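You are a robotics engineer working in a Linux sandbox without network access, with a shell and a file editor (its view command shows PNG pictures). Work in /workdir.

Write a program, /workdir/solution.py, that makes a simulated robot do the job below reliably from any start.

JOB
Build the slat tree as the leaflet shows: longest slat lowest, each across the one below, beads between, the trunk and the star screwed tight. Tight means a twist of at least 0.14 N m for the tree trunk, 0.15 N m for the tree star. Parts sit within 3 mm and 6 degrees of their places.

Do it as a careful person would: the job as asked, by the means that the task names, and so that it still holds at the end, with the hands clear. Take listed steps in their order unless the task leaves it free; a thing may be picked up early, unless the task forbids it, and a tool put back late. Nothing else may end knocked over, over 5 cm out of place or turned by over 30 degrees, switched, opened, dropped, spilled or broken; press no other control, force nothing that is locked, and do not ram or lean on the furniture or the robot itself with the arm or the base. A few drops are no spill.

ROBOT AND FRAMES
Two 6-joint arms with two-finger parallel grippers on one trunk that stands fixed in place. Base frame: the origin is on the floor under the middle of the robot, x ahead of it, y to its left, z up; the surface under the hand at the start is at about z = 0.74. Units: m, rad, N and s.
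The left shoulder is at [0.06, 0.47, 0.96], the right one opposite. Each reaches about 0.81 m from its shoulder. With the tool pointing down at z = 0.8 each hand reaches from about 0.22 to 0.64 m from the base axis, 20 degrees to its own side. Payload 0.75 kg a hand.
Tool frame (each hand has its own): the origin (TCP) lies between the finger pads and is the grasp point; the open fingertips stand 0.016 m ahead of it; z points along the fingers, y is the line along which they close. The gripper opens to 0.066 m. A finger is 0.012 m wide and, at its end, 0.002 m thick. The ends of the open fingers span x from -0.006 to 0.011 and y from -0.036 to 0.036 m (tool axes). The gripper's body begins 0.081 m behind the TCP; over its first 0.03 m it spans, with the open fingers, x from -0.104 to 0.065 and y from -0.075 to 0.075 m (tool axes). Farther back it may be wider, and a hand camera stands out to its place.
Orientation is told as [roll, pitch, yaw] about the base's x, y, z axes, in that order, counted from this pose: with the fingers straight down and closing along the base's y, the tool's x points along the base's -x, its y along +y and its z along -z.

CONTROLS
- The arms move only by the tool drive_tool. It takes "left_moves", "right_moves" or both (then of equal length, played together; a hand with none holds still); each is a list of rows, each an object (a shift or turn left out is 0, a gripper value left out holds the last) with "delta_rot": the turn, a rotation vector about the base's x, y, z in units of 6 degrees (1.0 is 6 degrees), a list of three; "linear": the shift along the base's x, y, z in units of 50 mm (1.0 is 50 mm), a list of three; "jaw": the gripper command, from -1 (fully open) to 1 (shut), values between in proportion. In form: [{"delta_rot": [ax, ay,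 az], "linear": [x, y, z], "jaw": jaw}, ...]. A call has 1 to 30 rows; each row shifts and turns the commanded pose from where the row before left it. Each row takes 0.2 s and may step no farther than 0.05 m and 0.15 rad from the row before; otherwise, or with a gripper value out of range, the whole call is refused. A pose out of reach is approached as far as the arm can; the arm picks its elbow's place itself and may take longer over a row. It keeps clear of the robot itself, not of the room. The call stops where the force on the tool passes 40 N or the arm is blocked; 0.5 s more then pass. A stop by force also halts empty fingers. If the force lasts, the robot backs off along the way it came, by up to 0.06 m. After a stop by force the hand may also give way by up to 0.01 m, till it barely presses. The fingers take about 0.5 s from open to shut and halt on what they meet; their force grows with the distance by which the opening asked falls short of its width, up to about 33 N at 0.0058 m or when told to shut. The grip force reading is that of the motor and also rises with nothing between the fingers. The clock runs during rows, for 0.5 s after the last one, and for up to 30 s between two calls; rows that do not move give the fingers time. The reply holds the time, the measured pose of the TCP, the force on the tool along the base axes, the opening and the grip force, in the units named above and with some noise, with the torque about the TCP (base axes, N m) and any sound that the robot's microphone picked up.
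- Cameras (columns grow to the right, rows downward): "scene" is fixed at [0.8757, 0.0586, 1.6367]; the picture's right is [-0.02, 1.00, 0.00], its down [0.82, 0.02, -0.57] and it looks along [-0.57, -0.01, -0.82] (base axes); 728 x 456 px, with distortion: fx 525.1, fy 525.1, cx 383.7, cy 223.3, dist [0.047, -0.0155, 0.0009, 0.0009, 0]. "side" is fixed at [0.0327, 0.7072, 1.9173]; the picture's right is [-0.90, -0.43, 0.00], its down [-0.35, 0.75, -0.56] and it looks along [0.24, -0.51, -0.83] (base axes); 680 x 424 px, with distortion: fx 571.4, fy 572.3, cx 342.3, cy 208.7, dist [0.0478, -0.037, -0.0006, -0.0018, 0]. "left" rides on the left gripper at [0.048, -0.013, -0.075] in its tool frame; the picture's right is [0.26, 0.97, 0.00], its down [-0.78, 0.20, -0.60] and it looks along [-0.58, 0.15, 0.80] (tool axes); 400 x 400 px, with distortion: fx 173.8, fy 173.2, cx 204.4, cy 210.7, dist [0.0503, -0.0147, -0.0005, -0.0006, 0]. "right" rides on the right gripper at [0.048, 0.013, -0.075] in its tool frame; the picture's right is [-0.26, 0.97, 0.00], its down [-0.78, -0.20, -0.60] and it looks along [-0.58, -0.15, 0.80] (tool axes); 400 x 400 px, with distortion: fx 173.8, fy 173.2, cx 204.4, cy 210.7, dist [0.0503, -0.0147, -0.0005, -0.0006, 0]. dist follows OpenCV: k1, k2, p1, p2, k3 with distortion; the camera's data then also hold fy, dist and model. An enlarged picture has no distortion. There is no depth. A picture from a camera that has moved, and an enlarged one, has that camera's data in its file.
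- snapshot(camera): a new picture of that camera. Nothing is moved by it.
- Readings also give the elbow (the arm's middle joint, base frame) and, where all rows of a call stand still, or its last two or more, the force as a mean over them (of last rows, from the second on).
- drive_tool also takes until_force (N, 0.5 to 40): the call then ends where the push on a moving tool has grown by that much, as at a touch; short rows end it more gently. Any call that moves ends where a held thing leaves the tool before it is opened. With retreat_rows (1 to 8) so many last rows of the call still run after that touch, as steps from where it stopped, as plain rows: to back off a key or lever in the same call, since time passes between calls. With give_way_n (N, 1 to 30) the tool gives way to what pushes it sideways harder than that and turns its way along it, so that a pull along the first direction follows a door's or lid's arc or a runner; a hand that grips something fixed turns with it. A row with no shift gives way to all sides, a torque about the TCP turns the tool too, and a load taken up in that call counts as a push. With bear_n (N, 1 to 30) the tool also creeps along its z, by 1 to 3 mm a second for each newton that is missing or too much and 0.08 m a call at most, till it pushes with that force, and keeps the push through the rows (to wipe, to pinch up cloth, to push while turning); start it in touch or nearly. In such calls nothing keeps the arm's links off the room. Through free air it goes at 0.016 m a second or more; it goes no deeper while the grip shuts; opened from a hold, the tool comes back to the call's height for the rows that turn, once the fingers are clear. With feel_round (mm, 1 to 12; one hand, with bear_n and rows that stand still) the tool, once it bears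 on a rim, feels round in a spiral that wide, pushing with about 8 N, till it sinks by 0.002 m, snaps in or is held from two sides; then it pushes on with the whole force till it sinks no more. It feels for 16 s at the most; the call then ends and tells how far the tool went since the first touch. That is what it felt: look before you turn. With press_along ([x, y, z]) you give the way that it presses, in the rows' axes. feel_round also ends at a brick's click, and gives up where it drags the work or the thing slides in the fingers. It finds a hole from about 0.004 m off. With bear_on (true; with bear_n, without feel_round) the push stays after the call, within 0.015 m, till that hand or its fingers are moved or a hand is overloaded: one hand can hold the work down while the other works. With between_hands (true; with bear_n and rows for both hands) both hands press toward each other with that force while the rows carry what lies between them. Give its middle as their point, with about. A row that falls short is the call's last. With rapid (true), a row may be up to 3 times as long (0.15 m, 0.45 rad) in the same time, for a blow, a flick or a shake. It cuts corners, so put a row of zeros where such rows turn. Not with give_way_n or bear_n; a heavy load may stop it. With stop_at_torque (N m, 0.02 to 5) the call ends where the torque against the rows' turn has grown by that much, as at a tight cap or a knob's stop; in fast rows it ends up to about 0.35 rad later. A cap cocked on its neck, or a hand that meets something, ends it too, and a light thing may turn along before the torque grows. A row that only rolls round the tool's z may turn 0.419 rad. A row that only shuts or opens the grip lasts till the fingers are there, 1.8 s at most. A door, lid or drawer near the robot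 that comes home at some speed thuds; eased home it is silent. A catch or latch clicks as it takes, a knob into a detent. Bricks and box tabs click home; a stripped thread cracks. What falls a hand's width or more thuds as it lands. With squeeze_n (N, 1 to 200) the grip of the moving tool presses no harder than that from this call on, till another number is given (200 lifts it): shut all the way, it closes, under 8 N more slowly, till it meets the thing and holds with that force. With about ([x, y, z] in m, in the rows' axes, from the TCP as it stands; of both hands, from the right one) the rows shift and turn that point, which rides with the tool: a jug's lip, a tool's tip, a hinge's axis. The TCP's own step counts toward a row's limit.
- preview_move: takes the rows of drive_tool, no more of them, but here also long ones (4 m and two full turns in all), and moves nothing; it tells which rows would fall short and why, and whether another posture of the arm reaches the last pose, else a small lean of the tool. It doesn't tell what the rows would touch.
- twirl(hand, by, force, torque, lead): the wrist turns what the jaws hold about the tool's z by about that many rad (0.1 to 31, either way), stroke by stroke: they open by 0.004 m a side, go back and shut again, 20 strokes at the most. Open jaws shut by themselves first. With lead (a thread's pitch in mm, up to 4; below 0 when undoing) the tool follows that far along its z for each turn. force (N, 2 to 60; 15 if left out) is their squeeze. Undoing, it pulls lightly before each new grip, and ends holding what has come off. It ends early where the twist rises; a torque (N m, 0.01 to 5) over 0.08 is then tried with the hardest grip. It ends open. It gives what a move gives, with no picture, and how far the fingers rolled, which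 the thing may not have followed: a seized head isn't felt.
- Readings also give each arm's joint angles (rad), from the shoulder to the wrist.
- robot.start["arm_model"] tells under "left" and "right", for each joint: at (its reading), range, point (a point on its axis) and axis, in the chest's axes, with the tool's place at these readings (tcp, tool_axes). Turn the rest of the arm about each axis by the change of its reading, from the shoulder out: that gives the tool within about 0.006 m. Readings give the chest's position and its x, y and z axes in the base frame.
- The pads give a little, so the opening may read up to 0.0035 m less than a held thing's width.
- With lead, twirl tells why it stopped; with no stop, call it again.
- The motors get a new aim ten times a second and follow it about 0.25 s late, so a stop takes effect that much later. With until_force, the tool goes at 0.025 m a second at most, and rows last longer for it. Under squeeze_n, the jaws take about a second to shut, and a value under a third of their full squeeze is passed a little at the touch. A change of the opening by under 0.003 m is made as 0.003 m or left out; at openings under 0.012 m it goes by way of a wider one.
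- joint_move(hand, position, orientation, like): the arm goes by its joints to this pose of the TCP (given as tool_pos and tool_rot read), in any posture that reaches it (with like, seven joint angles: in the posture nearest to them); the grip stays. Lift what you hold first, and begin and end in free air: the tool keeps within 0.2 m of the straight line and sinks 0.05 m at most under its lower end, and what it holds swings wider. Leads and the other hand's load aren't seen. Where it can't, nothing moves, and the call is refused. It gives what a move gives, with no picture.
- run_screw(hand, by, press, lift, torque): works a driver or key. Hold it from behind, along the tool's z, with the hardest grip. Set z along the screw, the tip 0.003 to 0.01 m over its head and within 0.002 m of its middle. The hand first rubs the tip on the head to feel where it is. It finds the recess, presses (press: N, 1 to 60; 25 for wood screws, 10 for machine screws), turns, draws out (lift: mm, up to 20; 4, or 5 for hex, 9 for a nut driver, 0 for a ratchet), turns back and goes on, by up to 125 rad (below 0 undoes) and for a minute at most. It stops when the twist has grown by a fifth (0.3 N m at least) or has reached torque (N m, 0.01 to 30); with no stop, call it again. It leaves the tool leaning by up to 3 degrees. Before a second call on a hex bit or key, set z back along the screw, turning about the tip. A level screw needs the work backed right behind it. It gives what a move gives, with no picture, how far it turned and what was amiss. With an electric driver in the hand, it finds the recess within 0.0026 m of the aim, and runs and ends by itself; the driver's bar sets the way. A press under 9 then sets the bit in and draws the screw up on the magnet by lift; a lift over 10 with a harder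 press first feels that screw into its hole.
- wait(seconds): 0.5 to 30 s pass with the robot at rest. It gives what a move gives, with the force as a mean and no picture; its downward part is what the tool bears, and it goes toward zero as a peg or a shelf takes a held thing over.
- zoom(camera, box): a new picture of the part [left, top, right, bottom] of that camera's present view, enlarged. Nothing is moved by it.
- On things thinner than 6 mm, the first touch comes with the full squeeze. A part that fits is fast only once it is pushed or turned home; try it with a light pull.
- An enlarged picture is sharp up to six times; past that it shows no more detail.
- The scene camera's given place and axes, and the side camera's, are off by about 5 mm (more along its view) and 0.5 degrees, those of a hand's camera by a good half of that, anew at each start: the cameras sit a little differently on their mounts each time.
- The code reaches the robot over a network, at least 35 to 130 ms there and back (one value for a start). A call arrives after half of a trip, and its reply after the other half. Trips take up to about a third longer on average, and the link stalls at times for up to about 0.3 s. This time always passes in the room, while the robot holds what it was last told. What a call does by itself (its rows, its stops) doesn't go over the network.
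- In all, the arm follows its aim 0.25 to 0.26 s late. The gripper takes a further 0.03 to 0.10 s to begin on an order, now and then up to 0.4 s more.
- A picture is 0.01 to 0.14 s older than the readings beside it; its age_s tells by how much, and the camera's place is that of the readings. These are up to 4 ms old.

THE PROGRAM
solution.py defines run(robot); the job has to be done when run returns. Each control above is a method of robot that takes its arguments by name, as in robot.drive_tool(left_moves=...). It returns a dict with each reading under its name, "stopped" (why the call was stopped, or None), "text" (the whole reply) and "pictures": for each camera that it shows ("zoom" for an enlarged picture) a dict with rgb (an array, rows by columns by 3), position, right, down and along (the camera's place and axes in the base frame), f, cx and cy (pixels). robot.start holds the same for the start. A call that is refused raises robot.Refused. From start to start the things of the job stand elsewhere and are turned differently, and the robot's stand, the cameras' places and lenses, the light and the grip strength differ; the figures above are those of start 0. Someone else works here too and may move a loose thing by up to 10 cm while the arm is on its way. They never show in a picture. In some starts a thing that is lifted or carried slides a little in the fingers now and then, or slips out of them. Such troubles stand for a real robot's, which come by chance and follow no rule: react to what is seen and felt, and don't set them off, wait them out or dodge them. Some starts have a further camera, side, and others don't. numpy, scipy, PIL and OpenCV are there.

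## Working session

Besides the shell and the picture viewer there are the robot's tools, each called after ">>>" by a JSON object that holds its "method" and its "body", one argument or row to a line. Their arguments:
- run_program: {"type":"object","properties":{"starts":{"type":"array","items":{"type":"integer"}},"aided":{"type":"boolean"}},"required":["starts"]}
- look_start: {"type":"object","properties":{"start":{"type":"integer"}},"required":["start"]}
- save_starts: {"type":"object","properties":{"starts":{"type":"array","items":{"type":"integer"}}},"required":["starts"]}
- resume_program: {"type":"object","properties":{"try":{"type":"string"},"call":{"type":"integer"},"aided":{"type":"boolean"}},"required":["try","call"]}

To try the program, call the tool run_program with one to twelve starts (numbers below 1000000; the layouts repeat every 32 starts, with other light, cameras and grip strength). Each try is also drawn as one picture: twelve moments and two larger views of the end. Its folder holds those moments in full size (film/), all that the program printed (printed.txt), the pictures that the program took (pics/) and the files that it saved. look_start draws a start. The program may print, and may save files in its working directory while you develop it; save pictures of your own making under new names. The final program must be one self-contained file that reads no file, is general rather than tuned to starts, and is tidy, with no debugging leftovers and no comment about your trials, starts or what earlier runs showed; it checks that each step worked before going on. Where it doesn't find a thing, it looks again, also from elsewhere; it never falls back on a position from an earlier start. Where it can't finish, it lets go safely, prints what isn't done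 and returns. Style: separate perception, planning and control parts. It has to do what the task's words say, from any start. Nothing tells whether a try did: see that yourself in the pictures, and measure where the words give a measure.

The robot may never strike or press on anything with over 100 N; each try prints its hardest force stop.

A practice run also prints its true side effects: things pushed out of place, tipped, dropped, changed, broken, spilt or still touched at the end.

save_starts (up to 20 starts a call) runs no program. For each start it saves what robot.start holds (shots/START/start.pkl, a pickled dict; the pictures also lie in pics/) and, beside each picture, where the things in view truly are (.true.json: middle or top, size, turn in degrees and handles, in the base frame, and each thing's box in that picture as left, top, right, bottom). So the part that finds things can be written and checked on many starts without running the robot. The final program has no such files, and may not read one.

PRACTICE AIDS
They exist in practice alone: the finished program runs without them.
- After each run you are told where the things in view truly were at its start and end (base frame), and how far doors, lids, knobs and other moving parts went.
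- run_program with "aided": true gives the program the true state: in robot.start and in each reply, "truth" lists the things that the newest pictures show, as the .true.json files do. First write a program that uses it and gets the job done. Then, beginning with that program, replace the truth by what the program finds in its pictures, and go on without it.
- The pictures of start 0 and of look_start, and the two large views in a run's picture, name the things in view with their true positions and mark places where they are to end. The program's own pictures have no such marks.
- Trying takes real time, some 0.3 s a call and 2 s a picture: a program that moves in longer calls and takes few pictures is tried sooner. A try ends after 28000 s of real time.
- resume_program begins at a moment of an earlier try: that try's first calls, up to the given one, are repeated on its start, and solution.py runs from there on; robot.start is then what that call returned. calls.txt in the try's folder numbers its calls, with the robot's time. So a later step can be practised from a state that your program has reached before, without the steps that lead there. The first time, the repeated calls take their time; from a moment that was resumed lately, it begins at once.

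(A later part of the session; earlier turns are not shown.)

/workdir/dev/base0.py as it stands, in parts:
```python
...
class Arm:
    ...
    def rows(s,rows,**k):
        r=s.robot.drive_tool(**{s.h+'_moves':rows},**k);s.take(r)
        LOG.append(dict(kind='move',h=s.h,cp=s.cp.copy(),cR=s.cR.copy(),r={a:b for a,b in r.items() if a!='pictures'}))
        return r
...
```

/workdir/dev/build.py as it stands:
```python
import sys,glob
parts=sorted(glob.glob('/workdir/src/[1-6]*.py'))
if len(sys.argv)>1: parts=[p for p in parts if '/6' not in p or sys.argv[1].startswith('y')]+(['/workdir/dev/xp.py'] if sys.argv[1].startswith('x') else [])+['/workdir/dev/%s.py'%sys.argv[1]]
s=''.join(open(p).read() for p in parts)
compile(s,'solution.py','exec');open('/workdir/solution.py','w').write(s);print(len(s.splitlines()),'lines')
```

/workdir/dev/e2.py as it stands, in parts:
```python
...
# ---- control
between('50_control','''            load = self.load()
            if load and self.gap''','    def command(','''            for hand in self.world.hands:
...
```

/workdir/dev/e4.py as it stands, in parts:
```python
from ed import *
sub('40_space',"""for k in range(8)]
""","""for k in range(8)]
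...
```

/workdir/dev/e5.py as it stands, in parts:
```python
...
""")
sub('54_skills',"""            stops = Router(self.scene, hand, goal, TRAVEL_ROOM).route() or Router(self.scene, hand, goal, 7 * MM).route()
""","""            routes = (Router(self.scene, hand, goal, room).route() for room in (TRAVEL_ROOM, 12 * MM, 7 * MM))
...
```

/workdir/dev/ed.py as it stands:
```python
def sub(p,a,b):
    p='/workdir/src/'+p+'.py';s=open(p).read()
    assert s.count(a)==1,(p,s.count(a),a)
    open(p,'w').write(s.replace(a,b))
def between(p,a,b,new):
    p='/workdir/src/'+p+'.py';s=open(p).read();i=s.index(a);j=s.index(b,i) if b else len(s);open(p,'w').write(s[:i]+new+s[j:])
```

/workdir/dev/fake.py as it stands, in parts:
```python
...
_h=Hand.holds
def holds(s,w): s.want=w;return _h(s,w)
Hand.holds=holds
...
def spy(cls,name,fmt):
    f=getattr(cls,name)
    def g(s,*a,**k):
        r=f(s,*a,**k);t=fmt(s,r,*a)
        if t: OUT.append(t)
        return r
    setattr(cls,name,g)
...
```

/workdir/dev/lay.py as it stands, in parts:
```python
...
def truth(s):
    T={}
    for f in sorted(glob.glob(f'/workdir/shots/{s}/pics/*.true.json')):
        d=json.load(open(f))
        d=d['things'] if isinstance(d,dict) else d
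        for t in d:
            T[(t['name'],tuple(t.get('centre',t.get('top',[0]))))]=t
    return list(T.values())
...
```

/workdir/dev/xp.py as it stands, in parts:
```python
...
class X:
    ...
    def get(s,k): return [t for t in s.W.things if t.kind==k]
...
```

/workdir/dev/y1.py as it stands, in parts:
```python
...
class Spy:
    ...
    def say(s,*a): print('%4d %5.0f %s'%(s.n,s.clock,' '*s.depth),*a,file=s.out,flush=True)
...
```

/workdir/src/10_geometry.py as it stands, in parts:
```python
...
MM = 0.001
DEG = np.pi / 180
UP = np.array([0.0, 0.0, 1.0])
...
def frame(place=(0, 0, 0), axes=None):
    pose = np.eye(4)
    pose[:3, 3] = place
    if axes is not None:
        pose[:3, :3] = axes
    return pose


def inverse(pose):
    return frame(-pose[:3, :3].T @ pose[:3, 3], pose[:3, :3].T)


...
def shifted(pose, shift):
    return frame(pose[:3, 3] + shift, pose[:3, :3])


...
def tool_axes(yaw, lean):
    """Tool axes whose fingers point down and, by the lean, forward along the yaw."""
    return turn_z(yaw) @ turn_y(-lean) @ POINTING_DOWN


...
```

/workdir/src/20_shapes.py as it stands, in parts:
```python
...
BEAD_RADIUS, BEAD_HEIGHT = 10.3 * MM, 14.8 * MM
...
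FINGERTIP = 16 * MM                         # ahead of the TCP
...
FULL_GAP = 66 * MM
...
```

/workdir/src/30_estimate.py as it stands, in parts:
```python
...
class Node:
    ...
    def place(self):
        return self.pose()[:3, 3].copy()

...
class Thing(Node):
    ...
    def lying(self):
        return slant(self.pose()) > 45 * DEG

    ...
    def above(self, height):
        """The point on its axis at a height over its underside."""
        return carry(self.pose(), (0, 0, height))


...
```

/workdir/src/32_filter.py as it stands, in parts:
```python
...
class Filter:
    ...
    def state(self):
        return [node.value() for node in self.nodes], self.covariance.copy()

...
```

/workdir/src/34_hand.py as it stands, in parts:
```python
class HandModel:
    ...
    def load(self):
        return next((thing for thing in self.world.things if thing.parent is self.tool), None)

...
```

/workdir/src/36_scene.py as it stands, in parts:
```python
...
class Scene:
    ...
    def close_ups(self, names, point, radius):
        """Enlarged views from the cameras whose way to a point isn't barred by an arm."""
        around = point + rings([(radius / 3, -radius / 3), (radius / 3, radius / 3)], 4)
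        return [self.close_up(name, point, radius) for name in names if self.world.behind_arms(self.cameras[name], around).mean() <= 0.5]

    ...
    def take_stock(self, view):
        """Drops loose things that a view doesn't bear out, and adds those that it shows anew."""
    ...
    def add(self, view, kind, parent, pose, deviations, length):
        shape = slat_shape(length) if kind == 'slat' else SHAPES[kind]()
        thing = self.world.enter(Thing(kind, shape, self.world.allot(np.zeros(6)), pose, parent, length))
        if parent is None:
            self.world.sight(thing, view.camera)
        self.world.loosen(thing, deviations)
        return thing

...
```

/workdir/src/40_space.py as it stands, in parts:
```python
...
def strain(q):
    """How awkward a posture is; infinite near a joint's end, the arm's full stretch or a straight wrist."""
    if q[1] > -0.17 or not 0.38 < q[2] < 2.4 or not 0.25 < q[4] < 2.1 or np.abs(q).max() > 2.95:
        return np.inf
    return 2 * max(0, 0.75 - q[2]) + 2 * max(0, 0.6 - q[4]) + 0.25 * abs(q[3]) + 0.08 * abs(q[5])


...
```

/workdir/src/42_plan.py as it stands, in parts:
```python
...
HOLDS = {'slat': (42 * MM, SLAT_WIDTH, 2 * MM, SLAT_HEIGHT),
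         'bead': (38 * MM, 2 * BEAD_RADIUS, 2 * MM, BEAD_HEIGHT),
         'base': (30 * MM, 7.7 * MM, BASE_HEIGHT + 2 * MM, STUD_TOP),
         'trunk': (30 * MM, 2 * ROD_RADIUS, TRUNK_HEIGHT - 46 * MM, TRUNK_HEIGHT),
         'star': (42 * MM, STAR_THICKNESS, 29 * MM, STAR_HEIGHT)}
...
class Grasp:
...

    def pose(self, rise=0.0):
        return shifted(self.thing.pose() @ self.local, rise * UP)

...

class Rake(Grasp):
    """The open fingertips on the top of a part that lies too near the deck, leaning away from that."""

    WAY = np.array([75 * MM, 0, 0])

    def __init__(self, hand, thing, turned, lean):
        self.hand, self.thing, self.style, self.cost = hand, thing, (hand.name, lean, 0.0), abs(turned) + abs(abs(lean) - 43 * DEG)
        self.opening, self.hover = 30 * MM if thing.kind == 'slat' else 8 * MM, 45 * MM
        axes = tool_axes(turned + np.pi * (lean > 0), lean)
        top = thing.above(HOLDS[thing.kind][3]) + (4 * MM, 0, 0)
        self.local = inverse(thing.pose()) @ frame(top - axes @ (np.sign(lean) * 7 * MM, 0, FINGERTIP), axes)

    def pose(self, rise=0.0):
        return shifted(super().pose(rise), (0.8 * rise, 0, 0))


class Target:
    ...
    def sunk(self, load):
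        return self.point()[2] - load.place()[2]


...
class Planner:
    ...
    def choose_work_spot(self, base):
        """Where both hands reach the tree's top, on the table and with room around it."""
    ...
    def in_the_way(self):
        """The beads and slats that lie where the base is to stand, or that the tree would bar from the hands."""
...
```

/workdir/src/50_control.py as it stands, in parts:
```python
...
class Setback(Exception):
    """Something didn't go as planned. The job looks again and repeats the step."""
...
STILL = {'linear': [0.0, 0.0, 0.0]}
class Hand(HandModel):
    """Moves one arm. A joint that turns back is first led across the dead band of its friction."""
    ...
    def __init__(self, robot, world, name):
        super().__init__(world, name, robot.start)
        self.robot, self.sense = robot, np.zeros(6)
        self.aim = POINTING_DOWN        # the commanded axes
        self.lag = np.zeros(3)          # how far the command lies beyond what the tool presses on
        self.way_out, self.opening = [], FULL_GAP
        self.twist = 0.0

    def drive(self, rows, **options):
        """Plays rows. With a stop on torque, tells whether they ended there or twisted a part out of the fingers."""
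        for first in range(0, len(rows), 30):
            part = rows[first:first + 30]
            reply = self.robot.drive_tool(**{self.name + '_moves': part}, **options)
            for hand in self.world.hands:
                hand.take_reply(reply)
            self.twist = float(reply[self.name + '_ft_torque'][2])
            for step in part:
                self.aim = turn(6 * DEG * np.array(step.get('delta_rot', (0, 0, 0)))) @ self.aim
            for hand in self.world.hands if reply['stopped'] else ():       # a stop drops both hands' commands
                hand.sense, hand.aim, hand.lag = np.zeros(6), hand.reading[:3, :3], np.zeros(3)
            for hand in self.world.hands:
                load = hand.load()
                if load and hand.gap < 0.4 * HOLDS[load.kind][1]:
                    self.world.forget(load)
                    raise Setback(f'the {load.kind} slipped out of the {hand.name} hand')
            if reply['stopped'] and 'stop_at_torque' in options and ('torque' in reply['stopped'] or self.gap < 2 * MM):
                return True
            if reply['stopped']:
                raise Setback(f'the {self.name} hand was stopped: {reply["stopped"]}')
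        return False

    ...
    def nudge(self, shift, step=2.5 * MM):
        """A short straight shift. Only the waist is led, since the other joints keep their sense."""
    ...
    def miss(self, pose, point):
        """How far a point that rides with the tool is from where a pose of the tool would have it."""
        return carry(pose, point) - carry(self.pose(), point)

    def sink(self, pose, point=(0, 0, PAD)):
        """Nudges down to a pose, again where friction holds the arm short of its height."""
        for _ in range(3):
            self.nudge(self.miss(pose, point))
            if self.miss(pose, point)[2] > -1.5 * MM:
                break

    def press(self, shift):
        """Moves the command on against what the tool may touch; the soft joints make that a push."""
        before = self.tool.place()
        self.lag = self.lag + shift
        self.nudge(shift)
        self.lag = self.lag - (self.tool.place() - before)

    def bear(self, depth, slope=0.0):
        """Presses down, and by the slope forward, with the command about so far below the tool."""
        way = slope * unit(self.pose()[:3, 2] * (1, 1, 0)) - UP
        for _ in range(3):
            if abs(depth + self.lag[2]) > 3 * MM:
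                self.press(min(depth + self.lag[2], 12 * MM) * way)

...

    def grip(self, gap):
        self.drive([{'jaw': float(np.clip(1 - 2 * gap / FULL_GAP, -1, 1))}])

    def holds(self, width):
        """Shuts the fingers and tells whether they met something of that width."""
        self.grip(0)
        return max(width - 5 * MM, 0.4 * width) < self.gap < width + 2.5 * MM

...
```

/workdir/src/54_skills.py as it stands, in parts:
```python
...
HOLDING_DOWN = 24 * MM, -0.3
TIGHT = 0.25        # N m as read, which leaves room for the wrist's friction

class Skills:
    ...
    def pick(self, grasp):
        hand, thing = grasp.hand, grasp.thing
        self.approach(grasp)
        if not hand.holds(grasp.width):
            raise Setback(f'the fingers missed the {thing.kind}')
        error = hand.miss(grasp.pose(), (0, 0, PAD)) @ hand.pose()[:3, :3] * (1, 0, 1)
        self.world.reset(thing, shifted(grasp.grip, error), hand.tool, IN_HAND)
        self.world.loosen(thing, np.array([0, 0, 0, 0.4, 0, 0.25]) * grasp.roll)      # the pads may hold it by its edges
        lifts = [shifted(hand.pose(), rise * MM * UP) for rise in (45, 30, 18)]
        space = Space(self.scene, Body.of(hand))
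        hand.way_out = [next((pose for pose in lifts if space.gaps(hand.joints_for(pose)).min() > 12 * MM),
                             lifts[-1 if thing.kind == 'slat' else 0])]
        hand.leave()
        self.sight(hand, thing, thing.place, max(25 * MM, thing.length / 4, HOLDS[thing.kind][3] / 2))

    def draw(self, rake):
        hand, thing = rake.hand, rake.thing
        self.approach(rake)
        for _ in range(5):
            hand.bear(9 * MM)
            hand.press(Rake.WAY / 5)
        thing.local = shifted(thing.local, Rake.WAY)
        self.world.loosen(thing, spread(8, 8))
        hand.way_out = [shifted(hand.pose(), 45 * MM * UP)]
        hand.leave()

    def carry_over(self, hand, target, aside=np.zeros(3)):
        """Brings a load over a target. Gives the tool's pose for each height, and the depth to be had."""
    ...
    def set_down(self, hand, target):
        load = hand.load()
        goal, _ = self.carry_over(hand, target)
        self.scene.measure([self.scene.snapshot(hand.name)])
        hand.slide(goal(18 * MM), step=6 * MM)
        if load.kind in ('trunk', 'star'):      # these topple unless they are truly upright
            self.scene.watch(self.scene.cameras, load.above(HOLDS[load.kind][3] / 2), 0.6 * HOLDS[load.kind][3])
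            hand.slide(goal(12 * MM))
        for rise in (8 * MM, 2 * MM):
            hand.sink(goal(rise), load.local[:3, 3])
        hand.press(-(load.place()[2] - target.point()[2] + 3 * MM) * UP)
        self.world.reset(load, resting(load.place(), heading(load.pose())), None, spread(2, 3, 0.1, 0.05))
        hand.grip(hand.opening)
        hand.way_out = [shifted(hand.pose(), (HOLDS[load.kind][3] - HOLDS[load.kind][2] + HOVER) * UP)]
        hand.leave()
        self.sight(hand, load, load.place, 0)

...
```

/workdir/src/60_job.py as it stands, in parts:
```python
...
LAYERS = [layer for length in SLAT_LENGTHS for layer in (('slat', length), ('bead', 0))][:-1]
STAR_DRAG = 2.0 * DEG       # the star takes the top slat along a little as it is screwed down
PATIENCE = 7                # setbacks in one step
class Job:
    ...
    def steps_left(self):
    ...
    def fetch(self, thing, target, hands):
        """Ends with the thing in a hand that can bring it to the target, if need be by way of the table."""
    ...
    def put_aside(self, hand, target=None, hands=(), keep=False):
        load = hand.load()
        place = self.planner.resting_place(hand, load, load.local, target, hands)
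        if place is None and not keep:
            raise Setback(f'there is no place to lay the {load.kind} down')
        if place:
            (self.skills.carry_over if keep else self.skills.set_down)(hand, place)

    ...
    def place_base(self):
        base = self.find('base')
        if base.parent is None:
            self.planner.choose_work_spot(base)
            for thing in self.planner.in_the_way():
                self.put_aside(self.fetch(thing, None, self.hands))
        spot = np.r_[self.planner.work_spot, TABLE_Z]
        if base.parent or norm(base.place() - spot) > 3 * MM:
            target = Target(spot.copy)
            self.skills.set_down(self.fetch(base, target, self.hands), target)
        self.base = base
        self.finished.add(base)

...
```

```bash
cd /workdir/dev; cat > e.py <<'E'
from ed import *
sub('40_space','''    if q[1] > -0.17 or''','''    if q[1] > -0.13 or''')
sub('40_space','''    return 2 * max(0, 0.75 - q[2])''','''    return 25 * max(0, q[1] + 0.17) + 2 * max(0, 0.75 - q[2])''')
between('42_plan','class Rake(Grasp):','    def pose(self, rise=0.0):\n        return shifted(super()','''class Rake(Grasp):
    """A corner of the shut fingertips in the hole of a part that lies too near the deck, leaning away from that."""

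    WAY = np.array([75 * MM, 0, 0])

    def __init__(self, hand, thing, turned, lean):
        self.hand, self.thing, self.style, self.cost = hand, thing, (hand.name, lean, 0.0), abs(turned) + abs(abs(lean) - 43 * DEG)
        self.opening, self.hover = 0.0, 45 * MM
        axes, half = tool_axes(turned + np.pi * (lean > 0), lean), HOLDS[thing.kind][3] / 2
        top = thing.above(half) + (BEAD_RADIUS if thing.lying() else half) * UP
        self.local = inverse(thing.pose()) @ frame(top - axes @ (np.sign(lean) * 6 * MM, 0, FINGERTIP), axes)

''')
sub('50_control','''        self.twist = 0.0
''','''        self.twist = self.push = 0.0
''')
sub('50_control','''            self.twist = float(reply[self.name + '_ft_torque'][2])
''','''            self.twist, self.push = float(reply[self.name + '_ft_torque'][2]), float(reply[self.name + '_contact_force'][2])
''')
sub('50_control','''short of its height."""
        for _ in range(3):
            self.nudge(self.miss(pose, point))
''','''short of its height, but not against a stop."""
        for _ in range(3):
            if self.push < 16:
                self.nudge(self.miss(pose, point))
''')
sub('50_control','''    def grip(self, gap):
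        self.drive([{'jaw': float(np.clip(1 - 2 * gap / FULL_GAP, -1, 1))}])

    def holds(self, width):
        """Shuts the fingers and tells whether they met something of that width."""
        self.grip(0)
''','''    def grip(self, gap, **options):
        self.drive([{'jaw': float(np.clip(1 - 2 * gap / FULL_GAP, -1, 1))}], **options)

    def holds(self, width, squeeze=200):
        """Shuts the fingers and tells whether they met something of that width."""
        self.grip(0, squeeze_n=squeeze)
''')
sub('54_skills','''        if not hand.holds(grasp.width):
            raise Setback(f'the fingers missed the {thing.kind}')
''','''        if not hand.holds(grasp.width, SQUEEZES.get(thing.kind, 200)):
            raise Setback(f'the fingers missed the {thing.kind}')
''')
sub('54_skills','''TIGHT = 0.25 ''','''SQUEEZES = {'bead': 14}     # N; out of a hard grip a round bead would shoot far
TIGHT = 0.25 ''')
sub('54_skills','''        for _ in range(5):
            hand.bear(9 * MM)
            hand.press(Rake.WAY / 5)
''','''        for _ in range(5):
            if hand.miss(rake.pose(), (0, 0, FINGERTIP))[2] < 6 * MM:       # else it has slid off
                hand.bear(6 * MM)
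            hand.press(Rake.WAY / 5)
''')
sub('54_skills','''        load = hand.load()
        goal, _ = self.carry_over(hand, target)
''','''        load = hand.load()
        for view in filter(None, self.scene.close_ups(self.scene.fixed, target.point(), 0.14)):
            self.scene.take_stock(view)
        goal, _ = self.carry_over(hand, target)
''')
sub('54_skills','''        hand.press(-(load.place()[2] - target.point()[2] + 3 * MM) * UP)
''','''        if target.sunk(load) < -9 * MM:
            raise Setback(f'something lies under the {load.kind}')
        hand.press((target.sunk(load) - 3 * MM) * UP)
''')
sub('60_job','STAR_DRAG = 2.0 * DEG','STAR_DRAG = 1.0 * DEG')
sub('60_job','''        if base.parent is None:
            self.planner.choose_work_spot(base)
            for thing in self.planner.in_the_way():
                self.put_aside(self.fetch(thing, None, self.hands))
''','''        if base.parent is None:
            self.planner.choose_work_spot(base)
        for thing in self.planner.in_the_way():
            if base.parent:
                self.put_aside(self.fetch(base, None, self.hands))
            self.put_aside(self.fetch(thing, None, self.hands))
''')
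E
python e.py; grep -n "def bear" -A8 ../src/50_control.py | head -12; cd ..; python dev/build.py y1; cat > dev/opt.py <<'E'
RESUME=('27.66',325)
STOP='thread bead 3'
E
ls runs/027_start66/state_0[34]*
```

```text
122:    def bear(self, depth, slope=0.0):
123-        """Presses down, and by the slope forward, with the command about so far below the tool."""
124-        way = slope * unit(self.pose()[:3, 2] * (1, 1, 0)) - UP
125-        for _ in range(3):
126-            if abs(depth + self.lag[2]) > 3 * MM:
127-                self.press(min(depth + self.lag[2], 12 * MM) * way)
128-
129-    def ease(self):
130-        lag, self.lag = self.lag, np.zeros(3)
2793 lines
runs/027_start66/state_0305.pkl
runs/027_start66/state_0348.pkl
runs/027_start66/state_0391.pkl
runs/027_start66/state_0432.pkl
runs/027_start66/state_0446.pkl
runs/027_start66/state_0465.pkl
runs/027_start66/state_0478.pkl
runs/027_start66/state_0495.pkl
```

```bash
cd /workdir; for f in $(grep -l "slipped" runs/0*/trace.txt); do echo $f; grep -B4 "left the tool" $f | cut -c1-110 | grep -v " \. "; done 2>/dev/null | head -70
```

```text
runs/022_start44/trace.txt
 351   589    = ('gap 19.7', 'in hand', '[-2.3 -0.3 -0.1]', '[ 0.1 -1.9 -0. ]')
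 351   589   thread right base 0.005
 353   593    !! stopped in row 8 (right hand): the held thing left the tool; the commanded pose is now the me
runs/024_start43/trace.txt
 471   767    = ('gap 23.1', 'in hand', '[-0.2  0.   0.1]', '[-0.1 -0.2  0.4]')
 471   767   thread right trunk 0.005
 472   770    !! stopped in row 11 (right hand): the held thing left the tool; the commanded pose is now the m
runs/025_start51/trace.txt
 336   604   pick G(left slat165 lean35 off0 c0.31)
 347   620    holds (True, 0.0227)
 348   622    !! stopped in row 7 (left hand): the held thing left the tool; the commanded pose is now the mea
--
 363   641   pick G(left slat165 lean50 off0 c0.44)
 374   660    holds (True, 0.023)
 375   662    !! stopped in row 5 (left hand): the held thing left the tool; the commanded pose is now the mea
runs/026_start65/trace.txt
 419   682   pick G(left slat140 lean15 off0 c0.86)
 429   701    holds (True, 0.023)
 430   703    !! stopped in row 5 (left hand): the held thing left the tool; the commanded pose is now the mea
runs/027_start71/trace.txt
 326   549   pick G(right bead lean0 off0 c0.00)
 335   562    holds (True, 0.0195)
 336   564    !! stopped in row 3 (right hand): the held thing left the tool; the commanded pose is now the me
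runs/027_start72/trace.txt
  76   128    holds (True, 0.007)
  77   130    !! stopped in row 5 (right hand): the held thing left the tool; the commanded pose is now the me
```

```bash
cd /workdir; cat dev/lay.py | head -20; cat > dev/drop.py <<'E'
def layout(spy):
    import json
    def key(T): return np.array([t['centre'][:2] for n in('cast stone base','tree star') for t in T if t['name']==n])
    mine=key(spy.start['truth'])
    return int(np.argmin([np.abs(key(T)-mine).sum() for T in pickle.load(open('/workdir/dev/layouts.pkl','rb'))]))
def dropper(job,spy,kind,phase,share,which):
    """test harness: lets go of a load on purpose"""
    d0=Hand.drive;state=dict(done=set())
    def drive(self,rows,**k):
        load=self.load();step=job.steps_left()[0][0] if job.steps_left() else ''
        if load and load.kind==kind and spy.tag==phase and len(rows)>(5 if phase=='pick' else 9) and any(w in step for w in which) and step not in state['done'] and not k:
            state['done'].add(step);rows=[dict(r) for r in rows];i=int(share*(len(rows)-3));spy.say('DROP',step,i,len(rows))
            rows[i]['jaw']=float(1-2*min(FULL_GAP,self.gap+0.016)/FULL_GAP);rows+=[dict(STILL) for _ in range(max(0,i+5-len(rows))+3)]
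            rows[i+4]['jaw']=1.0
            print('DROP',step)
        return d0(self,rows,**k)
    Hand.drive=drive
E
cat > dev/opt.py <<'E'
exec(open('/workdir/dev/drop.py').read())
def HOOK(job,spy):
    B=['bead 1','bead 2','bead 4'];S=['slat 2','slat 3','slat 5']
    plan={4:('bead','thread',.5,B),5:('bead','pick',.9,B),6:('bead','thread',.85,B),7:('trunk','pick',.9,['trunk']),8:('trunk','thread',.5,['trunk']),
      9:('star','pick',.9,['star']),10:('star','thread',.5,['star']),11:('slat','thread',.85,S),12:('slat','thread',.5,S),13:('base','set_down',.4,['base'])}
    n=layout(spy)
    if n in plan: dropper(job,spy,*plan[n])
E
cd dev; python - <<'E'
from lay import truth
import pickle
pickle.dump([truth(n) for n in range(32)],open('layouts.pkl','wb'))
print([sum(t['name'] in('cast stone base','tree star') for t in truth(n)) for n in range(32)])
E
python fake.py 2,7,20 2>&1 | tail -8
```

```text
import json,glob,numpy as np
def truth(s):
    T={}
    for f in sorted(glob.glob(f'/workdir/shots/{s}/pics/*.true.json')):
        d=json.load(open(f))
        d=d['things'] if isinstance(d,dict) else d
        for t in d:
            T[(t['name'],tuple(t.get('centre',t.get('top',[0]))))]=t
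    return list(T.values())
if __name__=='__main__':
  for s in range(32):
    T=truth(s);g=lambda n:[t['centre'] for t in T if t['name']==n]
    b=g('cast stone base')[0];tr=g('tree trunk')[0];st=g('tree star')[0]
    dR=lambda p:np.hypot(p[0]-.06,p[1]+.47);dL=lambda p:np.hypot(p[0]-.06,p[1]-.47)
    print(s,'base',b[:2],'R%.2f L%.2f'%(dR(b),dL(b)),'trunk',tr[:2],'%.2f'%dR(tr),'star %.2f'%dR(st),'slat %.2f'%max(map(dL,g('tree slat'))),'bead %.2f'%max(map(dR,g('barrel bead'))))
[2, 2, 2, 2, 2, 2, 2, 2, 2, 2, 2, 2, 2, 2, 2, 2, 2, 2, 2, 2, 2, 2, 2, 2, 2, 2, 2, 2, 2, 2, 2, 2]
    self.skills.pick(grasp)
    ~~~~~~~~~~~~~~~~^^^^^^^
  File "/workdir/dev/fake.py", line 52, in g
    r=f(s,*a,**k);t=fmt(s,r,*a)
  File "/workdir/src/54_skills.py", line 66, in pick
    if not hand.holds(grasp.width, SQUEEZES.get(thing.kind, 200)):
           ~~~~~~~~~~^^^^^^^^^^^^^^^^^^^^^^^^^^^^^^^^^^^^^^^^^^^^
TypeError: holds() takes 2 positional arguments but 3 were given
```

```bash
cd /workdir/dev; sed -i 's/def holds(s,w): s.want=w;return _h(s,w)/def holds(s,w,*a): s.want=w;return _h(s,w,*a)/; s/st\[name+._ft_torque.\]=/st[name+"_contact_force"]=[0,0,0];&/' fake.py; python fake.py 2,7,20 2>&1 | tail -8; cd ..; python dev/build.py y1
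```

```text
Not done: screw the star tight; check the tree
2 16s beR-25 (0.27,-0.18) baR0 (0.34,-0.04) trR0 hold[l -24 56] col[63 56 36] 190L25 beR0 165L-35 beR15 90L0~ (0.33,0.24) RAKE[left -43 0.00] [[thread slat 3: the slat was out of reach]] 140L35~ beR-15 115L-35 beR0 90L-25 beR0 65L43 stR0 hold[l -24 56] [[screw the star tight: the star does not come tight]] hold[l -24 56] [[screw the star tight: the star does not come tight]] hold[l -24 56] [[screw the star tight: the star does not come tight]]
The tree is built.
7 12s baL15 (0.35,-0.05) trR35 hold[l -28 56] col[63 56 36] 190L25 beR0 165L43~ beR0 140L-25 beR0 115L35~ beR0 90L25 beR43 65L43 stR0 hold[l -20 56]
The tree is built.
20 15s beR0 (0.27,-0.19) beR0 (0.39,-0.19) baR15 (0.33,-0.03) trR15 hold[l -20 56] col[63 56 36] 190L25 beR0 165L35 beR0 140L15 beR0 115L-25 beR15 90L15 beR-15 65L-35 stR0 hold[l -20 56]
2793 lines
```

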